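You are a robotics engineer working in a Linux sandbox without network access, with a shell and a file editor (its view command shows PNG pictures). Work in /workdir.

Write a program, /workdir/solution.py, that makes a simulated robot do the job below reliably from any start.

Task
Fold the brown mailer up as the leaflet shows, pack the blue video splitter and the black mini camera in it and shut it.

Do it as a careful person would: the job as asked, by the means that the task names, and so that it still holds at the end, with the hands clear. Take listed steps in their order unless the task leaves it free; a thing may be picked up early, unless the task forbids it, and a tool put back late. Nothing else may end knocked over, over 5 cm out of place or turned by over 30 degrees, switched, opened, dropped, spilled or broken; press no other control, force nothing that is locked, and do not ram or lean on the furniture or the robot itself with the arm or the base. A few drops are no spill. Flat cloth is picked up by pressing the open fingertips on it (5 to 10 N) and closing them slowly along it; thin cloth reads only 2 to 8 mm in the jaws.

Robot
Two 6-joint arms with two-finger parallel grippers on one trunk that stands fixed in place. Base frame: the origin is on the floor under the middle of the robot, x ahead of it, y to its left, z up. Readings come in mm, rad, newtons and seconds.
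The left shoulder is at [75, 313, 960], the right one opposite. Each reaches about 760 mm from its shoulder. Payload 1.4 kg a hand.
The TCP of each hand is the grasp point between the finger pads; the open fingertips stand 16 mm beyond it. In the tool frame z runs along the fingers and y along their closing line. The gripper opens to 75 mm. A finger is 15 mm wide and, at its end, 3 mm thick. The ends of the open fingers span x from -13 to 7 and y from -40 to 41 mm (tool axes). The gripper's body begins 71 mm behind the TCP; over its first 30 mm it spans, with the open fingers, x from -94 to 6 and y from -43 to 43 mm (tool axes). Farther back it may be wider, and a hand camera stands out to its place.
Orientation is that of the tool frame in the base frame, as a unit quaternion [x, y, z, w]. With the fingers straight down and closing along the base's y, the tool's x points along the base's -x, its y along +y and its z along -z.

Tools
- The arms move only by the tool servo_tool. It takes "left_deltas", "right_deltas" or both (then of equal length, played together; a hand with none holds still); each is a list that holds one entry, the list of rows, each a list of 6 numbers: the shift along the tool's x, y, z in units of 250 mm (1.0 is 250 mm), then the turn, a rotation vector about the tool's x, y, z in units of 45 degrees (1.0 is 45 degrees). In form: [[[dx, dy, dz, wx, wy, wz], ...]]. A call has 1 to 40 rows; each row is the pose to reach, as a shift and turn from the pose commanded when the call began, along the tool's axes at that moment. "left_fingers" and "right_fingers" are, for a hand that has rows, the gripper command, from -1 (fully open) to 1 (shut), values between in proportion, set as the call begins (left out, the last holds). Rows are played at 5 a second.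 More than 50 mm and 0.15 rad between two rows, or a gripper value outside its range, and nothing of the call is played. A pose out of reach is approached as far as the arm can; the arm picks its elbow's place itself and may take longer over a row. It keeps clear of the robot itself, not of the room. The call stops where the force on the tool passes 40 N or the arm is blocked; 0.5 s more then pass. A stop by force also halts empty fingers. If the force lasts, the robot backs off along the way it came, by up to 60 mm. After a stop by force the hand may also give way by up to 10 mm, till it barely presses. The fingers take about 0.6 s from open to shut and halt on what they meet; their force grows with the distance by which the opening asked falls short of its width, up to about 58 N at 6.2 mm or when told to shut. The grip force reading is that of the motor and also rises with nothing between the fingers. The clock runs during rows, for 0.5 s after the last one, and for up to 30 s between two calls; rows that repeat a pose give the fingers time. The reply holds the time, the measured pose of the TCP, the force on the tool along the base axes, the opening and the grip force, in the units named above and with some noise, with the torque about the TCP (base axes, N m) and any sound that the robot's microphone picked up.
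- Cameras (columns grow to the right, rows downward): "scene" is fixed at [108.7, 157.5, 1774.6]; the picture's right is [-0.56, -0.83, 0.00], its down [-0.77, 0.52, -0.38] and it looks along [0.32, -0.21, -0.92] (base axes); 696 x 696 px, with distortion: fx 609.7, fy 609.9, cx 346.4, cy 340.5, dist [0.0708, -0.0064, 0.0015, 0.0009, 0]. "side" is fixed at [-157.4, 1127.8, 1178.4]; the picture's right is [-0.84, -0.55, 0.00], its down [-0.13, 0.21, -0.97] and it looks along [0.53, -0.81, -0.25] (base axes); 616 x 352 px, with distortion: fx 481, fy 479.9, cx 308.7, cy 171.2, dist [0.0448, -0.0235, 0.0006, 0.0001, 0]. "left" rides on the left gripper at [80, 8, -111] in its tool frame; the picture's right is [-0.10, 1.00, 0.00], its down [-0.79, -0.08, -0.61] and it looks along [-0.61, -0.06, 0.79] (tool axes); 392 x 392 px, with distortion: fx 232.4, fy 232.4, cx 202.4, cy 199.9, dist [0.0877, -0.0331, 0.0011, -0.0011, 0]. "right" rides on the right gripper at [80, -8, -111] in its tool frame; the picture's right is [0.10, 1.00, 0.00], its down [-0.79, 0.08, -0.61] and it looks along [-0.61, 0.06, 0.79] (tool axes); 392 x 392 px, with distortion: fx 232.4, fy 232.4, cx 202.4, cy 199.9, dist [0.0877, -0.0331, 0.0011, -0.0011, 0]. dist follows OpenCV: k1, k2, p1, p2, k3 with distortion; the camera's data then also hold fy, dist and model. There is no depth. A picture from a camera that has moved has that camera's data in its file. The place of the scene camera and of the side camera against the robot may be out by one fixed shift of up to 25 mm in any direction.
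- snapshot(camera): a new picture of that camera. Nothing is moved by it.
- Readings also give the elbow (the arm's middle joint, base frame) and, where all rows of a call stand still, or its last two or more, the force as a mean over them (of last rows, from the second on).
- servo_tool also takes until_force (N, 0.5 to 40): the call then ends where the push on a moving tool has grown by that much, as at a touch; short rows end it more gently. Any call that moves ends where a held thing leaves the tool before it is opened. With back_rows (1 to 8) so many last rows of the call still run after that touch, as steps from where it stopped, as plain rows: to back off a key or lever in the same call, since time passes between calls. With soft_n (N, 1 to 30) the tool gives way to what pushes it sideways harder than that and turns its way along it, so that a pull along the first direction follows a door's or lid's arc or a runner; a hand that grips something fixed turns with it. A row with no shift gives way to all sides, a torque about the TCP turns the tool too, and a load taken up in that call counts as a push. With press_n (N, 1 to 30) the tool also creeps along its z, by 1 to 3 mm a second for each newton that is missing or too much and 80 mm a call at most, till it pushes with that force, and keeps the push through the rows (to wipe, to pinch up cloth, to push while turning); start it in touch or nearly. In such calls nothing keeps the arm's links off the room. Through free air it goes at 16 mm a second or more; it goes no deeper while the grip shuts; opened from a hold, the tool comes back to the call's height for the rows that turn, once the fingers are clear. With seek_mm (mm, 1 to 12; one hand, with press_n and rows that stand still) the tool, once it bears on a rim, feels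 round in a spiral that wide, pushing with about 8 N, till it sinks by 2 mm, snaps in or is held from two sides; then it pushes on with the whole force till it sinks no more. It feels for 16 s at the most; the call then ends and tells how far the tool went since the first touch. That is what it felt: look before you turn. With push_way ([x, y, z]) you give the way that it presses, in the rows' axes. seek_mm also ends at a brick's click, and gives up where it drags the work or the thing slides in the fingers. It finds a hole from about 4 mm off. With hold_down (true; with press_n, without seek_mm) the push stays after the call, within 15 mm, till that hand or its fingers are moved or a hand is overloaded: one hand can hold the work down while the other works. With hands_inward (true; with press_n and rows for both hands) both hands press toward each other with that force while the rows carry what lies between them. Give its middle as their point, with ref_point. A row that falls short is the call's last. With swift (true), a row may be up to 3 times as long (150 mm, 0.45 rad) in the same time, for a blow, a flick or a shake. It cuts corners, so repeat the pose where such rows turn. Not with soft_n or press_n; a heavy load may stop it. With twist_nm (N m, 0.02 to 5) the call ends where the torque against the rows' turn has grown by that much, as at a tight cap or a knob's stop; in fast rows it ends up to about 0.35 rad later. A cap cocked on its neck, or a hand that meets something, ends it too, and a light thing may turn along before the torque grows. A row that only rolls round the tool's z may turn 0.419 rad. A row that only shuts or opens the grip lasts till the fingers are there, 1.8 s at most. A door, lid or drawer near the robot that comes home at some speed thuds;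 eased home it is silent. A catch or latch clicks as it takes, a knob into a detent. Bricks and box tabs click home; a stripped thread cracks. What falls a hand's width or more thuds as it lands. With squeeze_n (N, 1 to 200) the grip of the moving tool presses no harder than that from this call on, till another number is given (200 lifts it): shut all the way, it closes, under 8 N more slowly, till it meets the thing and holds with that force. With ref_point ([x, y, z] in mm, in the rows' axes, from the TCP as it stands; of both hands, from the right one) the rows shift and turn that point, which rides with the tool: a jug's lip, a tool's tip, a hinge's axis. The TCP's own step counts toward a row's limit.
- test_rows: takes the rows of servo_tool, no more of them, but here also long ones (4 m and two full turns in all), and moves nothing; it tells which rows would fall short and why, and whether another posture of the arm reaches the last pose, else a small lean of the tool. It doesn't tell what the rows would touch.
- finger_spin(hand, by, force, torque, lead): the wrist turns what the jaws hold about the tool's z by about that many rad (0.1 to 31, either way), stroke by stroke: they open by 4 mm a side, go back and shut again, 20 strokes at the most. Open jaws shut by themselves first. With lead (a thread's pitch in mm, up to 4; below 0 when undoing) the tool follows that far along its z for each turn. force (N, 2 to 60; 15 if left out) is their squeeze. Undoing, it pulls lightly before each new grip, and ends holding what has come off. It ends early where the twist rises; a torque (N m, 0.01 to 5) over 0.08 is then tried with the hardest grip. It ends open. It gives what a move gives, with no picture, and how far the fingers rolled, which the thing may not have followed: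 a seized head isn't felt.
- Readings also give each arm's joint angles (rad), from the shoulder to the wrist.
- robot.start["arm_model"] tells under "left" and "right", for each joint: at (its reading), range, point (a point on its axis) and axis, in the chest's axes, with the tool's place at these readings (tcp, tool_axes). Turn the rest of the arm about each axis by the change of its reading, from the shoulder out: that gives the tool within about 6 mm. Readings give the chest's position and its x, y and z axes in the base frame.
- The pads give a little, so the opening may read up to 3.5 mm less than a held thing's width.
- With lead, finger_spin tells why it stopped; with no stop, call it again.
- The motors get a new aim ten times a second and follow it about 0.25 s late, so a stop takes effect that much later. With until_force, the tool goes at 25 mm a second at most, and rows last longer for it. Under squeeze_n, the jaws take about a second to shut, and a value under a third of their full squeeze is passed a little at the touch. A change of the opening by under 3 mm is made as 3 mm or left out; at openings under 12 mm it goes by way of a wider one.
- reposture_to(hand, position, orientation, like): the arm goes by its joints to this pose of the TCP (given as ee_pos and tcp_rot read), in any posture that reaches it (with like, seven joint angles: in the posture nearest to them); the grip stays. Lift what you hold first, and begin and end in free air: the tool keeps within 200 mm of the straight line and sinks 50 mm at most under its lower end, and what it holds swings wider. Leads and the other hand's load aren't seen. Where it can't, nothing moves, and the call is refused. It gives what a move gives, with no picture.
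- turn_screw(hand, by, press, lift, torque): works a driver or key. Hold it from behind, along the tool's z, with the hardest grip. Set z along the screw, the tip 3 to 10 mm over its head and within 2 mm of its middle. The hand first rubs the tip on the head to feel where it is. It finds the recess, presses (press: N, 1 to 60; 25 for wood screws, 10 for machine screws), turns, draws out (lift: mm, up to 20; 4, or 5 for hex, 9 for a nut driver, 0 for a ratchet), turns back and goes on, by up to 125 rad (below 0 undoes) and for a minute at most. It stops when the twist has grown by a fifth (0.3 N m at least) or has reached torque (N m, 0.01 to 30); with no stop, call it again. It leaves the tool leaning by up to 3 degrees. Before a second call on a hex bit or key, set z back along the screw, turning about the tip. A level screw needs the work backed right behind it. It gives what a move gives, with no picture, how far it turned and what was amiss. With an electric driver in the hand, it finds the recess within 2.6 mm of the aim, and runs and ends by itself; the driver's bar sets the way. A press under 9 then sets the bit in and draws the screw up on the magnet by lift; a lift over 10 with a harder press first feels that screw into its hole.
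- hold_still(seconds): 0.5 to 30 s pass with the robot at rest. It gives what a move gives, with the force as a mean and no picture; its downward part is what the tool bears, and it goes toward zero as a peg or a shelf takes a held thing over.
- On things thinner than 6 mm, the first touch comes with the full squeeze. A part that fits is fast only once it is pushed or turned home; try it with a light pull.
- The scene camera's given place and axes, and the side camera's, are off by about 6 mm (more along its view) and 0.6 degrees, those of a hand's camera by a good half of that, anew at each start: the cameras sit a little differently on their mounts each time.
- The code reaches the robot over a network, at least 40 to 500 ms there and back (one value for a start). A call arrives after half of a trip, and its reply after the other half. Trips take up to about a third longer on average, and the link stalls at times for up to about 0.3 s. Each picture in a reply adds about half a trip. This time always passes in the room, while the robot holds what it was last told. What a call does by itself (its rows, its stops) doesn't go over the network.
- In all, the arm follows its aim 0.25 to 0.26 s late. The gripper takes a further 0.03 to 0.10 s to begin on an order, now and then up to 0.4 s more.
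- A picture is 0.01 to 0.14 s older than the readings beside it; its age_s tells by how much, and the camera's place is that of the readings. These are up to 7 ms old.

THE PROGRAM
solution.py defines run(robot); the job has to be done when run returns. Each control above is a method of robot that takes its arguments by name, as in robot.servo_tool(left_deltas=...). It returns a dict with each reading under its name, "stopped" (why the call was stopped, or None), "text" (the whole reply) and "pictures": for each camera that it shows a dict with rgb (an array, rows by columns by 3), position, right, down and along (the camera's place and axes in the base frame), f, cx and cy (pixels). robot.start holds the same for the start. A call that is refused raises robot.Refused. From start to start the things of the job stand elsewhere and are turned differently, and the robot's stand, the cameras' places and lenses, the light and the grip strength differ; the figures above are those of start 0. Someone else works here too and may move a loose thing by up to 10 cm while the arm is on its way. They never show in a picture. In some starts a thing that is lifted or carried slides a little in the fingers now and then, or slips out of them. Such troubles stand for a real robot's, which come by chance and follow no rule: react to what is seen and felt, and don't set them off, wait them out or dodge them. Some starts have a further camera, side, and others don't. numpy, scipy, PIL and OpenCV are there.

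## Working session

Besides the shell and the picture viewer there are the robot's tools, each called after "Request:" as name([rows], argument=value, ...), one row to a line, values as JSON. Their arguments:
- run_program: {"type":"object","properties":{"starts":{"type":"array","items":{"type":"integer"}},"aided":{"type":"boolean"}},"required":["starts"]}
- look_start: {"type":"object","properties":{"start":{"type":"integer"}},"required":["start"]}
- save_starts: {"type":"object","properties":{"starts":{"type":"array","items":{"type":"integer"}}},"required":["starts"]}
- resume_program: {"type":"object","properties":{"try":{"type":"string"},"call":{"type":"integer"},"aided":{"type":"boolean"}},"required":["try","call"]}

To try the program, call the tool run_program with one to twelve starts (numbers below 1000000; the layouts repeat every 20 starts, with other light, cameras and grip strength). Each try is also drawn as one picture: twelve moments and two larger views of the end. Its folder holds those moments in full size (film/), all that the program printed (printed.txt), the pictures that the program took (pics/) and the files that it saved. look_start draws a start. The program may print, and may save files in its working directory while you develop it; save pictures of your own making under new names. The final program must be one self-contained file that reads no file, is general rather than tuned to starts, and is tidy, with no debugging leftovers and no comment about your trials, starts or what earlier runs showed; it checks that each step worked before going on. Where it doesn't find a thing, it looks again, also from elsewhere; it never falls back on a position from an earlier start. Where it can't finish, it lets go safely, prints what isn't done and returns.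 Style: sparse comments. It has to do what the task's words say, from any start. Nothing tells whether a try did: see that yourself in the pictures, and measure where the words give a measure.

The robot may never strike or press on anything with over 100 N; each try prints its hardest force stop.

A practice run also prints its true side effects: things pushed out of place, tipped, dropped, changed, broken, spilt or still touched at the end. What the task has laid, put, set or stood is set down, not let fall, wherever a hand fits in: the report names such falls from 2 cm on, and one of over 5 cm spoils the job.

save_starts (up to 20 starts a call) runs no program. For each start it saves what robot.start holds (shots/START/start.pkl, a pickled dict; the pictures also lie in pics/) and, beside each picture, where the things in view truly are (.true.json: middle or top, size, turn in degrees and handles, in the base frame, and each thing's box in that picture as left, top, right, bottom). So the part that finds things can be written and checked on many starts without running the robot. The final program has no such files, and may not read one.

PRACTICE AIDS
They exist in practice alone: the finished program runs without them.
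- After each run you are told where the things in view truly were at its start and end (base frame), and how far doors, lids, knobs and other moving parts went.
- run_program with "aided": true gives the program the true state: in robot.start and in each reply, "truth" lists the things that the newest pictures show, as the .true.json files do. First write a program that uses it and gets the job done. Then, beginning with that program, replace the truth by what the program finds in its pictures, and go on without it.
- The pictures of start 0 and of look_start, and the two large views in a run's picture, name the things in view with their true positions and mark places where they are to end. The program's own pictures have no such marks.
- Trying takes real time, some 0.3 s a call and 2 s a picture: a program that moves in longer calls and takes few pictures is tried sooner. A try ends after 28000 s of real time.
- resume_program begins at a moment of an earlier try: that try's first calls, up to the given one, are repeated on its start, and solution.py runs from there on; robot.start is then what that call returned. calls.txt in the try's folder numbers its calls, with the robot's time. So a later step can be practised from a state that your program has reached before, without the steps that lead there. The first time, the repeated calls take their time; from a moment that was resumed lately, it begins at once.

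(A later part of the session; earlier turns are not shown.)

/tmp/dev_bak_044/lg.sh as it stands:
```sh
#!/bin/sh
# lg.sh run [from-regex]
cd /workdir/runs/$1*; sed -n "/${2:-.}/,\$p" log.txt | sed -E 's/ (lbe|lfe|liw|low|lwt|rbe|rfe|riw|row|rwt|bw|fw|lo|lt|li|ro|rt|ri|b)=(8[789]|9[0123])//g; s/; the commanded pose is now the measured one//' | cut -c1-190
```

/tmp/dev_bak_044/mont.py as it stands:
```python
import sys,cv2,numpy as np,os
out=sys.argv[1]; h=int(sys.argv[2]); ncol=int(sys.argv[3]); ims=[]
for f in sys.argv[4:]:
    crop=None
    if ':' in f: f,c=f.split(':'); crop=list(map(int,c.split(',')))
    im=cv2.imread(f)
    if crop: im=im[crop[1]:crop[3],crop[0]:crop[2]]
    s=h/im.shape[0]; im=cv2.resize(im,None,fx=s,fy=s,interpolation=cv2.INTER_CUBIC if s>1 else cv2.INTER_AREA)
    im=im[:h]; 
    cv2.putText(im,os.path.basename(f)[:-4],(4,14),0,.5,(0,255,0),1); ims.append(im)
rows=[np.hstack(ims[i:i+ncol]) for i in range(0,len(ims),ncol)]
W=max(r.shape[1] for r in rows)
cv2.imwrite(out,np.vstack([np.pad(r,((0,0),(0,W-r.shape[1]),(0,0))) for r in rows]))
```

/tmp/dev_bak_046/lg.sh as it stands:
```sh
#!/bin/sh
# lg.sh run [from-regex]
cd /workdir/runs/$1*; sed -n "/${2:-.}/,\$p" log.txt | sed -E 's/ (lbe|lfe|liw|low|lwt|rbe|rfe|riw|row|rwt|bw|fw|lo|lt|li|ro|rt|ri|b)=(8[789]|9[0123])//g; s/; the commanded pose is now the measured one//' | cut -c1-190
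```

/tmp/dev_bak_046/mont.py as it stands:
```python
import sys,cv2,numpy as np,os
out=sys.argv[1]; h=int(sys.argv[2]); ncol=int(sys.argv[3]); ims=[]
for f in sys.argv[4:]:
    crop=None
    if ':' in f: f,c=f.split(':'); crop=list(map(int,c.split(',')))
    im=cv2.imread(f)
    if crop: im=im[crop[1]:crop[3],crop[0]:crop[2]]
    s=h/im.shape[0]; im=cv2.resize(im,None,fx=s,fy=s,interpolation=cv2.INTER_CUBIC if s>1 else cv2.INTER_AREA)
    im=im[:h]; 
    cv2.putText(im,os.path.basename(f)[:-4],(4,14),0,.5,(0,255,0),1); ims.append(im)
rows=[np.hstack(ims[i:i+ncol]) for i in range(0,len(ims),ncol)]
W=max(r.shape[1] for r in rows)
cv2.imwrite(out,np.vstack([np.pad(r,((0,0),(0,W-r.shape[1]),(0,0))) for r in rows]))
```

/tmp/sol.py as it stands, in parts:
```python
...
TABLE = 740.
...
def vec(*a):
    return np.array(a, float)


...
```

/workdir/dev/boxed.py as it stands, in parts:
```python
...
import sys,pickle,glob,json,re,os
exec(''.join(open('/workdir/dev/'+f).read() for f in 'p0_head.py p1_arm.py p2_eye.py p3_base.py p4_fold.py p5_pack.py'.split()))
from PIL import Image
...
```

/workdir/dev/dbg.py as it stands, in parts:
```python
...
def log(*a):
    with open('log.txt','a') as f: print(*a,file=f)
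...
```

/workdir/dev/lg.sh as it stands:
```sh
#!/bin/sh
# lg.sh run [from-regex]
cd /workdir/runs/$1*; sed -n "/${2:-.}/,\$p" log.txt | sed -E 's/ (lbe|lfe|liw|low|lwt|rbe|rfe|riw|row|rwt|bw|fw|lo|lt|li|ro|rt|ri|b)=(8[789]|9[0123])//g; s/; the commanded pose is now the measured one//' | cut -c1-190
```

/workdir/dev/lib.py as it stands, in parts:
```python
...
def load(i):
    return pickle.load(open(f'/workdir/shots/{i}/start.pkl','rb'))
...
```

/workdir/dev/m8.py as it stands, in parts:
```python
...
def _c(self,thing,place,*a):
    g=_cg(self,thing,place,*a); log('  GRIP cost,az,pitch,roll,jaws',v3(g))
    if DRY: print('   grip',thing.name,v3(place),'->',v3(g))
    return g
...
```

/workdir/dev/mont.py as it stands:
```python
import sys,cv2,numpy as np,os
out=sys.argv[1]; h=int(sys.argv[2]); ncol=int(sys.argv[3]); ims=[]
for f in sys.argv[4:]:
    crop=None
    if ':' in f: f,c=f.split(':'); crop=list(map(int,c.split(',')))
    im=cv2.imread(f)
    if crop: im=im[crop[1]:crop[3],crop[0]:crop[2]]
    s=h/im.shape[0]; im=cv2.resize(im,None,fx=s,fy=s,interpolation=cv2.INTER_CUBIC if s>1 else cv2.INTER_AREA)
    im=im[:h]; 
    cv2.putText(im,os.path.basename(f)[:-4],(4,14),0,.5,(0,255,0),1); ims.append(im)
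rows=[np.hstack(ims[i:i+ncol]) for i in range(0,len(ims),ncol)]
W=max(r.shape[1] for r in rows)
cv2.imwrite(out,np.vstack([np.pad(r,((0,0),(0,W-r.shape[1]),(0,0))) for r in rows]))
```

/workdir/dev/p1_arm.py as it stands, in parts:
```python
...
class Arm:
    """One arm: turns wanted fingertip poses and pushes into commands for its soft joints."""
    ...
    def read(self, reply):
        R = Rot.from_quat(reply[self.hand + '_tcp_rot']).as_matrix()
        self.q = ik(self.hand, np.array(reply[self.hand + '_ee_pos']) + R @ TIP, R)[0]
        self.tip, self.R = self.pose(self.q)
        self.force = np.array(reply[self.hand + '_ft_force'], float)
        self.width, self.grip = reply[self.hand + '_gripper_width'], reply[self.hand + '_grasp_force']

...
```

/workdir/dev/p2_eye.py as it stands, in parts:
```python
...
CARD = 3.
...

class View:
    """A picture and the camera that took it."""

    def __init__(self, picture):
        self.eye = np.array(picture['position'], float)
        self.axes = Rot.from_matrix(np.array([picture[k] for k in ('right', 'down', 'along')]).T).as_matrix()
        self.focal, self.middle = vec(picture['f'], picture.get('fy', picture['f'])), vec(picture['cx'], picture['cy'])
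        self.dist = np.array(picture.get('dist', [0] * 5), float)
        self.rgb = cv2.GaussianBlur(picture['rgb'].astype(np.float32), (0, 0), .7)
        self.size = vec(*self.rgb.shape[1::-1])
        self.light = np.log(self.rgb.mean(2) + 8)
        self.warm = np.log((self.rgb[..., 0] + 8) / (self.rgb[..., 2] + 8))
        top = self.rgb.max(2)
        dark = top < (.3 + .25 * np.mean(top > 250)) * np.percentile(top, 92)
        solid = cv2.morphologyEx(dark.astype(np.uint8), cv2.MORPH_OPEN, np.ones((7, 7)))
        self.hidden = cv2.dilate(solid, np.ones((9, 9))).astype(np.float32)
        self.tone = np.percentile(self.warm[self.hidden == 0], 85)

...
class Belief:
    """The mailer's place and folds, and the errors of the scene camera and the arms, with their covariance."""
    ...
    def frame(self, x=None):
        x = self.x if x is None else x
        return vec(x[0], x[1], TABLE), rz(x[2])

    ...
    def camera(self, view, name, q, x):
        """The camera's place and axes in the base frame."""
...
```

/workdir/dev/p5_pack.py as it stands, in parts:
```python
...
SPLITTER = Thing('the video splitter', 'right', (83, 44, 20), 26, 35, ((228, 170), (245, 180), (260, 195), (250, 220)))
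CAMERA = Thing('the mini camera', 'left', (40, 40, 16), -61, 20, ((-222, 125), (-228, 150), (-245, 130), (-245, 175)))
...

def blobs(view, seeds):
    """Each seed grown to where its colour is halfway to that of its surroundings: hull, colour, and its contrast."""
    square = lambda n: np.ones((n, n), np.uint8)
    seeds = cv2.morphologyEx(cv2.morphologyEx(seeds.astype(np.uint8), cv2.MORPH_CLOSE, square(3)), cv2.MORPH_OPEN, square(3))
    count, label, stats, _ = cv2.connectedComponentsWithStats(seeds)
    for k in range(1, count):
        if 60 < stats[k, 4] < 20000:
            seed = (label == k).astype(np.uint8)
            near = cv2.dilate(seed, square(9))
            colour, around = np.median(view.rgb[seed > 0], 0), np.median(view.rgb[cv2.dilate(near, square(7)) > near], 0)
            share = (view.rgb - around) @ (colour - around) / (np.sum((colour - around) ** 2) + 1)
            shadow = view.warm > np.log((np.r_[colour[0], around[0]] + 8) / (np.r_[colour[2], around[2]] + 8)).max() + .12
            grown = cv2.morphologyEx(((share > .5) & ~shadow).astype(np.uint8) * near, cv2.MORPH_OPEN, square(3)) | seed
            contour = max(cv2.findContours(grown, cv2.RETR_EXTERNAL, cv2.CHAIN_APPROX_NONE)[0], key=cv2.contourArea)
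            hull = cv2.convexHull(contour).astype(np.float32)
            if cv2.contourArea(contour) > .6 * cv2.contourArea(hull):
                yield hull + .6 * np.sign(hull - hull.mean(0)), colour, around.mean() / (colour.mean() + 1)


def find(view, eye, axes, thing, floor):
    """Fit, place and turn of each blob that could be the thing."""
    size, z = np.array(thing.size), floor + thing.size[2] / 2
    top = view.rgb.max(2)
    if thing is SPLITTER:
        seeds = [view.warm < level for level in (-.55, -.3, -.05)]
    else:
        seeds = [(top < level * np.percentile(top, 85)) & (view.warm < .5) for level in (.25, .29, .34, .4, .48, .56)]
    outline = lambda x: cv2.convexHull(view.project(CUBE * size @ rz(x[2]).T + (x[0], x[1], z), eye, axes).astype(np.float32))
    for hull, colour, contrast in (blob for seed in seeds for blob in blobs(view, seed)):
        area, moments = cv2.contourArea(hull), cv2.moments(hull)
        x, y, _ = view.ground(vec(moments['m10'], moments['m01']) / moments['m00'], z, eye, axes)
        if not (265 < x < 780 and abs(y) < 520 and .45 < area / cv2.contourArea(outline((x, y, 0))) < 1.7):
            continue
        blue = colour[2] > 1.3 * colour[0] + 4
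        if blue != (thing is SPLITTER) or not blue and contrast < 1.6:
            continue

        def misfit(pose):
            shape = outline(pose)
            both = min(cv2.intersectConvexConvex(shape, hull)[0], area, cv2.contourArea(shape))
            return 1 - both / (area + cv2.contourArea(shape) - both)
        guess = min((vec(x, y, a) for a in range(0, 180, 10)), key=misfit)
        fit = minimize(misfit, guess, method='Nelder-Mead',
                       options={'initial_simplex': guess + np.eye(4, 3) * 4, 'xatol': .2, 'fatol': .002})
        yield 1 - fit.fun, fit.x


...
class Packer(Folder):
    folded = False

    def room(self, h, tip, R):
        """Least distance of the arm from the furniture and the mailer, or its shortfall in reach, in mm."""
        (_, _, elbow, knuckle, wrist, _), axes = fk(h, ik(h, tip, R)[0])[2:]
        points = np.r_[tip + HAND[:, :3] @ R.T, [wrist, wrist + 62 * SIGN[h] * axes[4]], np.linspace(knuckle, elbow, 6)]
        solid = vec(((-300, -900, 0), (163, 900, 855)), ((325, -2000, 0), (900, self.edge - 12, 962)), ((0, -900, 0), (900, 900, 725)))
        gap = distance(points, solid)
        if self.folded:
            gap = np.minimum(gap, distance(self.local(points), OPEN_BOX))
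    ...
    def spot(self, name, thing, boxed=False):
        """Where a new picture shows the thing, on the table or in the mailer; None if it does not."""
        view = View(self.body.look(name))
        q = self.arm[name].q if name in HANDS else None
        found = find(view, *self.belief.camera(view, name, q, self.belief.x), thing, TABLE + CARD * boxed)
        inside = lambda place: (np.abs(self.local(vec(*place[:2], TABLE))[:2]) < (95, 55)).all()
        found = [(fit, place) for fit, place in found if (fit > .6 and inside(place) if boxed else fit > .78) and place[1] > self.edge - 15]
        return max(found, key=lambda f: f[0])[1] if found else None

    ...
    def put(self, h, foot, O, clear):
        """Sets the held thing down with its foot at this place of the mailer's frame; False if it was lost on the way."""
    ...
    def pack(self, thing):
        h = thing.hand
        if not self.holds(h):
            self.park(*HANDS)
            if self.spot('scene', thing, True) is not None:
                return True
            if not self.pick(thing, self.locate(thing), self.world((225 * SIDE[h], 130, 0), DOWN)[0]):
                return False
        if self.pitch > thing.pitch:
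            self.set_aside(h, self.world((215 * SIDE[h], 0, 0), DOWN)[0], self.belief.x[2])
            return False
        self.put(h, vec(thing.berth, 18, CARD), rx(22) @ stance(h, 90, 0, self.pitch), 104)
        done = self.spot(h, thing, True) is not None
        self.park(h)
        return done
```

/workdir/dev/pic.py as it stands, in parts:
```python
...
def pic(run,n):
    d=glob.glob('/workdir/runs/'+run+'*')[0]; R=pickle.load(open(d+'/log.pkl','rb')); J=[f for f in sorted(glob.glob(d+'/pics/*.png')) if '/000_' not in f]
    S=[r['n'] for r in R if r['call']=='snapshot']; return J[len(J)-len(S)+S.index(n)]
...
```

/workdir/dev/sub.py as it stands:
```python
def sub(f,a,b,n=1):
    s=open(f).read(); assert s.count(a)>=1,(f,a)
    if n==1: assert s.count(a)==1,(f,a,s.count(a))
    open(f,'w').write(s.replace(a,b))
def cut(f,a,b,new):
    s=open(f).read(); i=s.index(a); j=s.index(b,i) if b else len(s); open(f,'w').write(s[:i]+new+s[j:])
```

```bash
cd /workdir/dev; cat > /tmp/ed.py <<'EOF'
from sub import *
f='p5_pack.py'
sub(f,'''def blobs(view, seeds):
    """Each seed grown to where its colour is halfway to that of its surroundings: hull, colour, and its contrast."""''','''def blobs(view, seeds):
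    """Each seed grown to where its colour is halfway to that of its surroundings: hull, colour and theirs."""''')
sub(f,"shadow = view.warm > np.log((np.r_[colour[0], around[0]] + 8) / (np.r_[colour[2], around[2]] + 8)).max() + .12","shadow = view.warm > max(warmth(colour), warmth(around)) + .12")
sub(f,"yield hull + .6 * np.sign(hull - hull.mean(0)), colour, around.mean() / (colour.mean() + 1)","yield hull + .6 * np.sign(hull - hull.mean(0)), colour, around")
sub(f,'''def find(view, eye, axes, thing, floor):
    """Fit, place and turn of each blob that could be the thing."""
    size, z = np.array(thing.size), floor + thing.size[2] / 2
''','''def coloured_like(thing, colour, around, boxed):
    """The splitter is blue; the mini camera is dark and, unlike a shadow, greyer than the card round it."""
    blue = colour[2] > 1.3 * colour[0] + 4
    if blue or thing is SPLITTER:
        return blue and thing is SPLITTER
    darker, greyer = (1.3, .15) if boxed else (1.6, -.04)
    return around.mean() > darker * (colour.mean() + 1) and warmth(around) - warmth(colour) > greyer


def find(view, eye, axes, thing, boxed):
    """Fit, place and turn of each blob that could be the thing."""
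    size, z = np.array(thing.size), TABLE + CARD * boxed + thing.size[2] / 2
''')
sub(f,"for hull, colour, contrast in (blob","for hull, colour, around in (blob")
sub(f,'''        blue = colour[2] > 1.3 * colour[0] + 4
        if blue != (thing is SPLITTER) or not blue and contrast < 1.6:
            continue
''','''        if not coloured_like(thing, colour, around, boxed):
            continue
''')
sub(f,"self.belief.x), thing, TABLE + CARD * boxed)","self.belief.x), thing, boxed)")
sub(f,"    folded = False\n","    folded, stowed = False, None\n")
sub(f,"if self.spot('scene', thing, True) is not None:","if self.stowed is thing and self.spot('scene', thing, True) is not None:")
sub(f,"        self.put(h, vec(thing.berth, 18, CARD)","        self.stowed = thing\n        self.put(h, vec(thing.berth, 18, CARD)")
f='p2_eye.py'
sub(f,"self.warm = np.log((self.rgb[..., 0] + 8) / (self.rgb[..., 2] + 8))","self.warm = warmth(self.rgb)")
sub(f,'''class View:
''','''def warmth(rgb):
    return np.log((rgb[..., 0] + 8) / (rgb[..., 2] + 8))


class View:
''')
EOF
cp p5_pack.py /tmp/p5_before.py; cp p2_eye.py /tmp/p2_before.py; PYTHONPATH=. python3 /tmp/ed.py; grep -n "stowed\|warmth" p*.py; cat p3_base.py
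```

```text
p2_eye.py:76:def warmth(rgb):
p2_eye.py:91:        self.warm = warmth(self.rgb)
p5_pack.py:22:            shadow = view.warm > max(warmth(colour), warmth(around)) + .12
p5_pack.py:36:    return around.mean() > darker * (colour.mean() + 1) and warmth(around) - warmth(colour) > greyer
p5_pack.py:82:    folded, stowed = False, None
p5_pack.py:266:            if self.stowed is thing and self.spot('scene', thing, True) is not None:
p5_pack.py:273:        self.stowed = thing


# ---------------------------------------------------------------- looking and moving in the mailer's frame

SIDE = {'left': -1, 'right': 1}
OTHER = {'left': 'right', 'right': 'left'}
NONE = np.zeros(3)
PARK = {h: vec(200, 470 * SIGN[h], 985) for h in HANDS}
READY = {h: vec(250, 200 * SIGN[h], 985) for h in HANDS}


def stance(h, yaw=0, front=0, out=0):
    """Hand orientation in the mailer's frame: its camera turned from the front outward, leaning to the front and outward."""
    s = SIDE[h]
    return ry(s * out) @ rx(front) @ rz(s * yaw - 90) @ np.diag([1., -1, -1])


def spoke(way, angle):
    return way * np.cos(np.radians(angle)) + Z * np.sin(np.radians(angle))


class Worker:
    def __init__(self, robot):
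        self.body, self.belief = Body(robot), Belief()
        self.arm, self.edge = self.body.arm, 0

    def world(self, p, O, f=NONE, *own):
        origin, turn = self.belief.frame()
        return (origin + turn @ np.array(p, float), turn @ O, (np.reshape(f, (-1, 3)) @ turn.T).ravel(), *own)

    def local(self, p):
        origin, turn = self.belief.frame()
        return (p - origin) @ turn

    def tip(self, h):
        return self.local(self.arm[h].tip)

    def aim(self, h):
        return self.local(self.arm[h].aim[0]), self.belief.frame()[1].T @ self.arm[h].aim[1]

    def go(self, ways, jaws=None, **options):
        return self.body.move({h: [self.world(*w) for w in way] for h, way in ways.items()}, jaws, **options)

    def lean(self, h, points, yaw=0, out=0, least=0):
        """The least lean to the front at which the hand reaches all these points."""
        margin = lambda front: min(ik(h, *self.world(p, stance(h, yaw, front, out))[:2])[1] for p in points)
        leans = range(least, 56, 4)
        return next((a for a in leans if margin(a) > .12), max(leans, key=margin))

    def up(self, h, z=100):
        p, O = self.aim(h)
        return [((p[0], p[1], max(z, p[2])), O)]

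    def see(self, name, shift=0, turn=0, view=None):
        """Takes a picture and fits the mailer to it, allowing for this much shift and turn."""
        belief = self.belief
        view = view or View(self.body.look(name))
        q = self.arm[name].q if name in HANDS else None
        if name in HANDS:
            self.arm[name].anchor()
            belief.reset(slice(ERRORS[name].stop - 6, ERRORS[name].stop), 0, SLACK)
        belief.stir(min(shift, 6) + .5, min(turn, 3) + .3)
        good = lambda fit: len(fit[2]) > max(40, .6 * len(fit[3]))
        fit = belief.match(view, name, q, belief.x)
        if not good(fit) or shift > 6:
            kept, spread = belief.x, belief.P.copy()
            belief.stir(8, 3)
            for guess in belief.sweep(view, name, q, max(shift, 40), max(turn, 14)):
                belief.x = guess
                fit = max(fit, belief.match(view, name, q, guess), key=lambda f: len(f[2]) - 8 * (f is not fit))
            belief.x, belief.P = kept, spread
        if good(fit):
            belief.x, belief.P = fit[:2]
            for h in HANDS:
                self.arm[h].correct(belief.x[ERRORS[h]])
        return good(fit)

    def check(self, h):
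        """Looks from a hand before it touches the mailer, which must be about where it was."""
        before = self.belief.x[POSE].copy()
        if not (self.see(h, 3, 1) or self.see('scene', 110, 25)) or np.abs((self.belief.x[POSE] - before) * (1, 1, 2)).max() > 25:
            raise Upset

    def measure(self, name, panel, low, high):
        """The angle of a fold that may lie anywhere in this range."""
        belief, view = self.belief, View(self.body.look(name))
        self.see(name, 5, 2, view)
        q = self.arm[name].q if name in HANDS else None
        belief.expect({panel: belief.scan(view, name, q, panel, np.arange(low, high + 1, 3.))}, 3)
        if not self.see(name, view=view) and name in HANDS:
            self.see('scene', 110, 25)
            return self.measure('scene', panel, low, high)
        return belief.fold(panel)

    def choose(self, h, panels, states):
        """Looks from a hand, and fits the one of these sets of angles that explains the picture best."""
        belief, view = self.belief, View(self.body.look(h))
        belief.stir(3, 1)

        def fitted(state):
            belief.expect(dict(zip(panels, state)))
            x, _, found, in_sight = belief.match(view, h, self.arm[h].q, belief.x)
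            return 3 * len(found) - 2 * len(in_sight), [x[FOLDS][NAMES.index(panel)] for panel in panels]
        belief.expect(dict(zip(panels, max(map(fitted, states))[1])), 4)
        if not self.see(h, 3, 1, view):
            self.see('scene', 110, 25)
            raise Upset
        return [belief.fold(panel) for panel in panels]

    def parked(self, h):
        return np.linalg.norm(self.arm[h].tip - PARK[h]) < 30

    def unpark(self, *hands):
        self.body.move({h: [(READY[h], DOWN, NONE)] for h in hands if self.parked(h)})

    def survey(self):
        self.body.move({h: [(PARK[h], DOWN, NONE)] for h in HANDS}, {h: 75 for h in HANDS}, rest=1)
        scene = View(self.body.look('scene'))
        for camera in ('scene', 'scene', 'left', 'right'):
            if camera in HANDS:
                self.unpark(*HANDS)
            self.belief.reset(POSE, (370, 0, -90), vec(30, 30, 5))
            if self.see(camera, 180, 60):
                break
        else:
            raise Failed('the mailer was not found')
        for h in HANDS:
            s = SIDE[h]
            self.unpark(h)
            O = stance(h, 0, self.lean(h, [(85 * s, 15, 150)]), 0)
            self.go({h: [((85 * s, 15, 150), O)]}, rest=1)
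            view = View(self.body.look(h))
            self.belief.gauge(view, h, self.arm[h].q, self.arm[h].width)
            if not self.see(h, view=view):
                self.see('scene', 110, 25)
            if h == 'left':
                self.go({h: [((-150, 30, 150), stance(h, 0, 10, 5))]})
        self.edge = scene.table_end(*self.belief.camera(scene, 'scene', None, self.belief.x)) or self.belief.x[1] - 300
        return True

    def rise(self, *hands, z=110):
        self.go({h: self.up(h, z) for h in hands if self.aim(h)[0][2] < z - 30})

    def back_off(self, *hands):
        """Takes the load off these hands, frees what they pinch and draws them back."""
        hands = [h for h in hands if not self.parked(h)]
        for h in hands:
            self.arm[h].halt()
        loose = {h: max(self.arm[h].width + 8, 30) for h in hands if self.arm[h].width > 1 and not self.holds(h)}
        self.go({h: [self.aim(h)] for h in hands}, loose, rest=3)
        self.go({h: [(self.aim(h)[0] - 30 * self.aim(h)[1][:, 2], self.aim(h)[1])] for h in hands}, step=20)
        self.go({h: self.up(h, 140) for h in hands}, step=25, rest=1)

    def insist(self, what, step, *hands, tries=4):
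        """Repeats a step until it reports success."""
        upset = False
        for _ in range(tries):
            try:
                if upset:
                    self.back_off(*hands)
                upset = False
                if step():
                    return
            except Upset:
                upset = True
        raise Failed(what)

    def holds(self, h):
        return 15 < self.arm[h].width < 56 and self.arm[h].grip > 15

    def pinch(self, h, least=1):
        self.go({}, {h: 0}, rest=3)
        if not least < self.arm[h].width < least + 8:
            self.go({}, {h: 40}, rest=2)
            raise Upset

    def pressing(self, u, v, O, force):
        return [((u, v, 100), O), ((u, v, 22), O), ((u, v, 6), O, NONE, 8), ((u, v, 3), O, -force * Z, 8)]
```

```bash
cd /workdir/dev; cat > boxed2.py <<'EOF'
# spot() of the mini camera on all saved pictures
import sys,pickle,glob,json,re,os
exec(''.join(open('/workdir/dev/'+f).read() for f in 'p0_head.py p1_arm.py p2_eye.py p3_base.py p4_fold.py p5_pack.py'.split()))
from PIL import Image
from pic import pic
LAST=[0]; _c=coloured_like
def coloured_like(thing,colour,around,boxed):
    LAST[0]=(around.mean()/(colour.mean()+1),warmth(around)-warmth(colour),_c(thing,colour,around,boxed))
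    return not colour[2]>1.3*colour[0]+4 and LAST[0][0]>1.15
out=[]
for d in sorted(glob.glob('/workdir/runs/04[3-9]_*')+glob.glob('/workdir/runs/05*_*'))[int(sys.argv[1])::2]:
    if not os.path.exists(d+'/log.pkl'): continue
    L=open(d+'/log.txt').read(); at=lambda s:(lambda m:int(m[2]) if m else None)(re.search(r'== (%s) call (\d+)'%s,L))
    try: R=pickle.load(open(d+'/log.pkl','rb'))
    except Exception as x: print(d,x); continue
    sp,e,c0,c1=at('splitter'),at('wings|end|fail'),at('clearC'),at('clearS')
    for i,r in enumerate(R):
        if r['call']!='snapshot' or r['args']['camera']=='right': continue
        late=bool(sp and e and sp<r['n']<=e); early=bool(c0 and c1 and c0<r['n']<=c1)
        if not(late or early): continue
        try: f=pic(os.path.basename(d),r['n'])
        except Exception: continue
        P=json.load(open(f[:-3]+'json')); P['rgb']=np.array(Image.open(f).convert('RGB')); v=View(P); h=r['args']['camera']
        B=Belief(); B.x,B.P,B.mount=r['belief']; q=None
        if h!='scene':
            a=next(x for x in R[i::-1] if x['call']!='snapshot')['r']; q=Arm(h,a).q
            if a['left_grasp_force']>15: continue
        t=r['r'].get('truth',[]); t=t['things'] if isinstance(t,dict) else t; t=[x['centre'] for x in t if 'mini camera' in x['name']]
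        o,T=B.frame(); C=[]
        for boxed in (False,True)[:1+late]:
            for fit,place in find(v,*B.camera(v,h,q,B.x),CAMERA,boxed):
                l=(vec(*place[:2],740)-o)@T
                C.append(dict(boxed=boxed,fit=fit,inside=bool((abs(l[:2])<(95,55)).all()),l=l,true=bool(t) and np.linalg.norm(vec(*t[0][:2])-place[:2])<30,contrast=LAST[0][0],diff=LAST[0][1],ok=LAST[0][2],place=place))
        out.append(dict(run=os.path.basename(d),n=r['n'],cam=h,late=late,C=C,f=f,t=t and (vec(*t[0][:2],740)-o)@T))
pickle.dump(out,open(f'/tmp/bx{sys.argv[1]}.pkl','wb')); print(len(out))
EOF
(timeout 560 python3 boxed2.py 0 & timeout 560 python3 boxed2.py 1; wait) 2>&1 | tail
```

```text
355
336
```

```bash
cd /workdir/dev; cat > /tmp/b4.py <<'EOF'
import pickle,numpy as np
D=pickle.load(open('/tmp/bx0.pkl','rb'))+pickle.load(open('/tmp/bx1.pkl','rb'))
np.set_printoptions(precision=2,suppress=True,linewidth=200)
pc=lambda a:np.percentile(a,(0,2,10,50,90,98,100))
from collections import Counter
for cam in('scene','left'):
  for boxed in(False,True):
    N=Counter(); T=[]
    for d in D:
        if d['cam']!=cam or boxed and not d['late']: continue
        C=[c for c in d['C'] if c['boxed']==boxed and (c['fit']>.6 and c['inside'] if boxed else c['fit']>.78)]
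        best=max([c for c in C if c['ok']],key=lambda c:c['fit'],default=None)
        old=max([c for c in C if c['contrast']>1.6],key=lambda c:c['fit'],default=None)
        tr=max([c for c in C if c['true']],key=lambda c:c['fit'],default=None)
        if tr: T.append(tr)
        k=lambda b:None if b is None else bool(b['true'])
        N[k(old),k(best)]+=1
        if k(old)!=k(best) or k(best) is False or (best is None and tr):
            c=best or old or tr
            print('  ',cam,boxed,d['run'],d['n'],'old',k(old),'new',k(best),'fit %.2f c%.1f d%.2f'%(c['fit'],c['contrast'],c['diff']),c['l'][:2].round(),'true',np.round(d['t'][:2]))
    print(cam,'boxed',boxed,dict(N)); print('    true diff',pc([c['diff'] for c in T]),'contrast',pc([c['contrast'] for c in T]))
EOF
python3 /tmp/b4.py
```

```text
   scene False 055_start1052 271 old None new None fit 0.80 c1.4 d0.18 [-54.  16.] true [-58.   1.]
   scene False 044_start331 226 old False new None fit 0.81 c7.1 d-0.47 [369. 101.] true [-209.  106.]
scene boxed False {(True, True): 447, (None, None): 28, (False, None): 1}
    true diff [0.01 0.06 0.09 0.12 0.14 0.16 0.33] contrast [1.41 2.28 2.44 2.74 3.07 3.25 3.61]
   scene True 055_start1052 271 old None new True fit 0.80 c1.4 d0.18 [-53.  15.] true [-58.   1.]
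   scene True 056_start1019 223 old False new None fit 0.82 c1.7 d-0.07 [-89. -41.] true [-211.  153.]
   scene True 056_start1019 224 old False new None fit 0.81 c1.7 d-0.06 [-89. -41.] true [-211.  153.]
   scene True 056_start1019 243 old False new None fit 0.82 c1.7 d-0.05 [-87. -44.] true [-211.  151.]
scene boxed True {(None, None): 360, (None, True): 1, (False, None): 3, (True, True): 1}
    true diff [0.18 0.19 0.2  0.25 0.31 0.32 0.33] contrast [1.41 1.42 1.44 1.53 1.63 1.64 1.65]
   left False 050_start362 316 old False new False fit 0.83 c2.3 d0.02 [-336.  -23.] true [-130.  117.]
   left False 050_start362 331 old False new False fit 0.80 c2.3 d0.01 [-336.  -36.] true [-130.  117.]
left boxed False {(True, True): 200, (None, None): 13, (False, False): 2}
    true diff [-0.    0.03  0.05  0.13  0.41  0.44  0.46] contrast [1.53 1.73 1.93 2.74 3.48 3.76 3.89]
left boxed True {(None, None): 104, (True, True): 70}
    true diff [0.23 0.29 0.34 0.39 0.43 0.45 0.46] contrast [1.65 1.68 1.8  2.05 2.2  2.33 2.44]
```

```bash
cd /workdir/dev; python3 - <<'EOF'
import pickle
D=pickle.load(open('/tmp/bx0.pkl','rb'))+pickle.load(open('/tmp/bx1.pkl','rb'))
fs=[d['f'] for d in D if d['run']=='050_start362' and d['n'] in(316,331)]
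print(fs)
for d in D:
    if d['run']=='050_start362': print(d['n'],d['cam'],[(round(c['fit'],2),c['l'][:2].round(),c['true'],round(c['contrast'],1),round(c['diff'],2)) for c in d['C'] if not c['boxed'] and c['fit']>.7][:4],d['t'][:2].round())
import os; os.system('python3 mont.py /tmp/a.png 500 2 '+' '.join(fs))
EOF
sh lg.sh 050_start362 '== camera' | head -60
```

```text
['/workdir/runs/050_start362/pics/360_left.png', '/workdir/runs/050_start362/pics/375_left.png']
17 scene [(np.float64(0.89), array([-199.,  244.]), np.True_, np.float32(2.7), np.float32(0.12)), (np.float64(0.9), array([-200.,  244.]), np.True_, np.float32(2.7), np.float32(0.11)), (np.float64(0.9), array([-200.,  244.]), np.True_, np.float32(2.6), np.float32(0.12))] [-204.  245.]
21 left [(np.float64(0.76), array([-193.,  257.]), np.True_, np.float32(2.5), np.float32(0.16)), (np.float64(0.96), array([-199.,  250.]), np.True_, np.float32(3.1), np.float32(0.11)), (np.float64(0.96), array([-200.,  250.]), np.True_, np.float32(3.0), np.float32(0.13)), (np.float64(0.96), array([-199.,  250.]), np.True_, np.float32(3.0), np.float32(0.15))] [-204.  245.]
32 scene [(np.float64(0.83), array([-180.,  262.]), np.True_, np.float32(3.2), np.float32(0.09)), (np.float64(0.91), array([-180.,  261.]), np.True_, np.float32(2.7), np.float32(0.11)), (np.float64(0.91), array([-180.,  261.]), np.True_, np.float32(2.7), np.float32(0.11)), (np.float64(0.9), array([-180.,  261.]), np.True_, np.float32(2.7), np.float32(0.12))] [-184.  262.]
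245 scene [(np.float64(0.85), array([-204.,  130.]), np.True_, np.float32(3.0), np.float32(0.07)), (np.float64(0.9), array([-204.,  129.]), np.True_, np.float32(2.7), np.float32(0.1)), (np.float64(0.89), array([-204.,  129.]), np.True_, np.float32(2.7), np.float32(0.12)), (np.float64(0.89), array([-204.,  129.]), np.True_, np.float32(2.6), np.float32(0.12))] [-218.  127.]
246 scene [(np.float64(0.86), array([-204.,  130.]), np.True_, np.float32(3.0), np.float32(0.09)), (np.float64(0.9), array([-204.,  129.]), np.True_, np.float32(2.7), np.float32(0.11)), (np.float64(0.89), array([-204.,  129.]), np.True_, np.float32(2.7), np.float32(0.13)), (np.float64(0.89), array([-204.,  129.]), np.True_, np.float32(2.6), np.float32(0.12))] [-218.  127.]
265 scene [(np.float64(0.86), array([-202.,  135.]), np.True_, np.float32(3.0), np.float32(0.1)), (np.float64(0.89), array([-202.,  134.]), np.True_, np.float32(2.7), np.float32(0.12)), (np.float64(0.89), array([-203.,  135.]), np.True_, np.float32(2.7), np.float32(0.13)), (np.float64(0.89), array([-203.,  135.]), np.True_, np.float32(2.7), np.float32(0.12))] [-216.  133.]
266 scene [(np.float64(0.86), array([-202.,  135.]), np.True_, np.float32(3.0), np.float32(0.1)), (np.float64(0.89), array([-202.,  134.]), np.True_, np.float32(2.7), np.float32(0.11)), (np.float64(0.89), array([-203.,  135.]), np.True_, np.float32(2.7), np.float32(0.12)), (np.float64(0.88), array([-203.,  135.]), np.True_, np.float32(2.6), np.float32(0.12))] [-216.  133.]
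270 left [(np.float64(0.79), array([-197.,  148.]), np.True_, np.float32(2.3), np.float32(0.12)), (np.float64(0.93), array([-201.,  140.]), np.True_, np.float32(2.8), np.float32(0.09)), (np.float64(0.9), array([-201.,  141.]), np.True_, np.float32(2.8), np.float32(0.1))] [-216.  133.]
278 scene [] [-130.  117.]
279 scene [] [-130.  117.]
283 left [] [-130.  117.]
286 left [(np.float64(0.81), array([-114.,  116.]), np.True_, np.float32(2.7), np.float32(0.13))] [-130.  117.]
293 scene [] [-130.  117.]
294 scene [] [-130.  117.]
298 left [] [-130.  117.]
301 left [(np.float64(0.86), array([-114.,  115.]), np.True_, np.float32(2.8), np.float32(0.13))] [-130.  117.]
308 scene [] [-130.  117.]
309 scene [] [-130.  117.]
313 left [] [-130.  117.]
316 left [(np.float64(0.83), array([-336.,  -23.]), np.False_, np.float32(2.3), np.float32(0.02)), (np.float64(0.8), array([-335.,  -30.]), np.False_, np.float32(2.2), np.float32(0.0))] [-130.  117.]
319 left [] [-130.  117.]
323 scene [] [-130.  117.]
324 scene [] [-130.  117.]
328 left [] [-130.  117.]
331 left [(np.float64(0.8), array([-336.,  -36.]), np.False_, np.float32(2.3), np.float32(0.01)), (np.float64(0.75), array([-341.,  -44.]), np.False_, np.float32(2.2), np.float32(-0.0))] [-130.  117.]
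334 left [(np.float64(0.73), array([292., -39.]), np.False_, np.float32(2.5), np.float32(-0.08))] [-130.  117.]
338 scene [] [-130.  117.]
339 scene [] [-130.  117.]
343 left [] [-130.  117.]
346 left [(np.float64(0.76), array([-341.,  -41.]), np.False_, np.float32(2.2), np.float32(0.01))] [-130.  117.]
349 left [] [-130.  117.]
352 left [] [-130.  117.]
== camera call 264 wall 990
  SPOT scene the mini camera boxed None 0.89 0.89 0.89 0.86 true [('519,319,751', -24.0, 0)] local None
  SPOT scene the mini camera  522,305,63 0.89 0.89 0.88 0.86 true [('519,319,751', -24.0, 0)] local -203,135,0
  GRIP cost,az,pitch,roll,jaws 5,153,5,0,75
unpark:1 #267 531s L -117,-146,241 e2,-1,-4 F-1,-1,-1 w75/0 l=0 @404,104,-84
route:11 #268 534s L -203,124,63 e4,-4,-4 F-1,-8,0 w75/0 l=0 @404,104,-84
  SPOT left the mini camera  528,305,63 0.93 0.90 0.79 0.64 true [('519,319,751', -24.0, 0)] local -201,140,0
pick:19 #271 540s L -203,137,1 e-0,-2,-1 F-1,0,3 w75/0 l=0 @404,104,-84
pick:20 #272 542s L -203,137,1 e-0,-2,-2 F-1,-3,3 w0/39 l=0 @404,104,-84
pick:24 #273 544s L -189,127,2 e14,-11,0 F3,1,5 w74/0 l=0 @404,104,-84
pick:25 #274 546s L -206,132,67 e-0,-1,0 F0,1,-2 w75/0 l=0 @404,104,-84
  AGAIN camera
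park:4 #275 547s L -206,130,132 e2,-0,0 F0,-1,-1 w75/0 l=0 @404,104,-84
route:11 #276 550s L -121,-146,243 e-2,-1,-2 F-0,0,-0 w75/0 l=0 @404,104,-84
park:6 #277 553s L -396,-171,243 e-4,2,-2 F2,-2,-1 w75/0 @404,104,-84
  SPOT scene the mini camera boxed None 0.47 0.45 true [('510,232,751', -12.0, 0)] local None
  SPOT scene the mini camera  None 0.54 0.46 0.45 0.30 true [('510,232,751', -12.0, 0)] local None
unpark:1 #280 557s L -117,-144,245 e2,1,-0 F-2,-3,-3 w75/0 l=0 @404,104,-84
route:11 #281 559s L -221,64,270 e-1,4,0 F1,0,0 w75/0 l=0 @404,104,-84
  SPOT left the mini camera  None 0.60 0.52 true [('510,232,751', -12.0, 0)] local None
route:11 #284 563s L -215,-52,221 e-0,-2,1 F-0,3,1 w75/0 l=0 @404,104,-84
  SPOT left the mini camera  510,216,83 0.81 0.67 0.28 0.27 true [('510,232,751', -12.0, 0)] local -114,116,0
  GRIP cost,az,pitch,roll,jaws 191,173,10,0,75
route:11 #287 570s L -114,115,61 e-0,-1,-2 F-1,-4,-0 w0/39 l=0 @404,104,-84
drag:11 #288 574s L -221,124,12 e-7,-4,-6 F-0,-4,2 w0/39 l=-1 @405,104,-84
drag:12 #289 576s L -216,128,62 e-3,-0,-1 F1,0,-2 w0/39 l=-1 @405,104,-84
  AGAIN camera
park:4 #290 578s L -211,118,128 e-1,1,2 F-0,-3,-2 w0/40 l=-1 @405,104,-84
route:11 #291 582s L -121,-146,248 e-2,-1,3 F0,-0,-1 w75/0 l=-1 @405,104,-84
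park:6 #292 584s L -395,-175,245 e-3,-2,0 F1,-2,-2 w75/0 @405,104,-84
  SPOT scene the mini camera boxed None 0.56 0.45 0.44 0.29 true [('510,232,751', -12.0, 0)] local None
  SPOT scene the mini camera  None 0.48 0.45 0.29 true [('510,232,751', -12.0, 0)] local None
unpark:1 #295 588s L -114,-146,246 e5,-1,1 F-1,-2,-0 w75/0 l=-1 @405,104,-84
route:11 #296 590s L -222,59,268 e-2,-1,-2 F1,-2,-2 w75/0 l=-1 @405,104,-84
  SPOT left the mini camera  None 0.53 0.50 true [('510,232,751', -12.0, 0)] local None
route:11 #299 594s L -216,-53,222 e-1,-3,2 F-0,1,-1 w75/0 l=-1 @405,104,-84
  SPOT left the mini camera  509,216,85 0.86 0.69 0.60 0.29 true [('510,232,751', -12.0, 0)] local -114,115,0
  GRIP cost,az,pitch,roll,jaws 173,175,10,0,75
route:11 #302 600s L -115,115,64 e-1,0,1 F-2,-3,1 w0/37 l=-1 @405,104,-84
drag:11 #303 605s L -221,122,10 e-8,-6,-8 F1,-3,1 w0/37 l=-1 @402,112,-84
drag:12 #304 607s L -216,131,62 e-3,2,-1 F-0,5,-2 w0/37 l=-1 @402,112,-84
  AGAIN camera
park:4 #305 608s L -215,118,125 e-1,1,-2 F0,-1,-2 w0/36 l=-1 @402,112,-84
route:11 #306 612s L -120,-142,248 e-1,3,3 F1,1,-2 w75/0 l=-1 @402,112,-84
park:6 #307 614s L -392,-170,242 e0,3,-3 F2,-2,-2 w75/0 @402,112,-84
  SPOT scene the mini camera boxed None 0.46 0.45 0.28 true [('510,232,751', -12.0, 0)] local None
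  SPOT scene the mini camera  None 0.46 0.45 0.36 0.28 true [('510,232,751', -12.0, 0)] local None
unpark:1 #310 618s L -118,-143,239 e1,1,-6 F-3,-3,-2 w75/0 l=-1 @402,112,-84
route:11 #311 621s L -224,62,271 e-4,2,1 F-0,-2,-2 w75/0 l=-1 @402,112,-84
  SPOT left the mini camera  None  true [('510,232,751', -12.0, 0)] local None
route:11 #314 624s L -213,-47,222 e2,3,2 F-1,2,2 w75/0 l=-1 @402,112,-84
  SPOT left the mini camera  354,426,41 0.83 0.80 0.65 0.26 true [('510,232,751', -12.0, 0)] local -336,-23,0
  GRIP cost,az,pitch,roll,jaws 5,131,5,0,75
route:11 #317 629s L -341,-25,63 e1,2,-4 F0,-1,1 w75/0 l=-1 @402,112,-84
  SPOT left the mini camera  None 0.66 true [('510,232,751', -12.0, 0)] local None
  AGAIN camera
park:4 #320 633s L -344,-29,129 e2,1,-2 F0,-1,-2 w75/0 l=-1 @402,112,-84
route:11 #321 636s L -115,-147,245 e4,-3,-0 F-1,-1,-2 w75/0 l=-1 @402,112,-84
park:6 #322 638s L -393,-174,242 e-0,-1,-3 F2,-2,-1 w75/0 @402,112,-84
  SPOT scene the mini camera boxed None 0.56 0.46 0.45 true [('510,232,751', -12.0, 0)] local None
```

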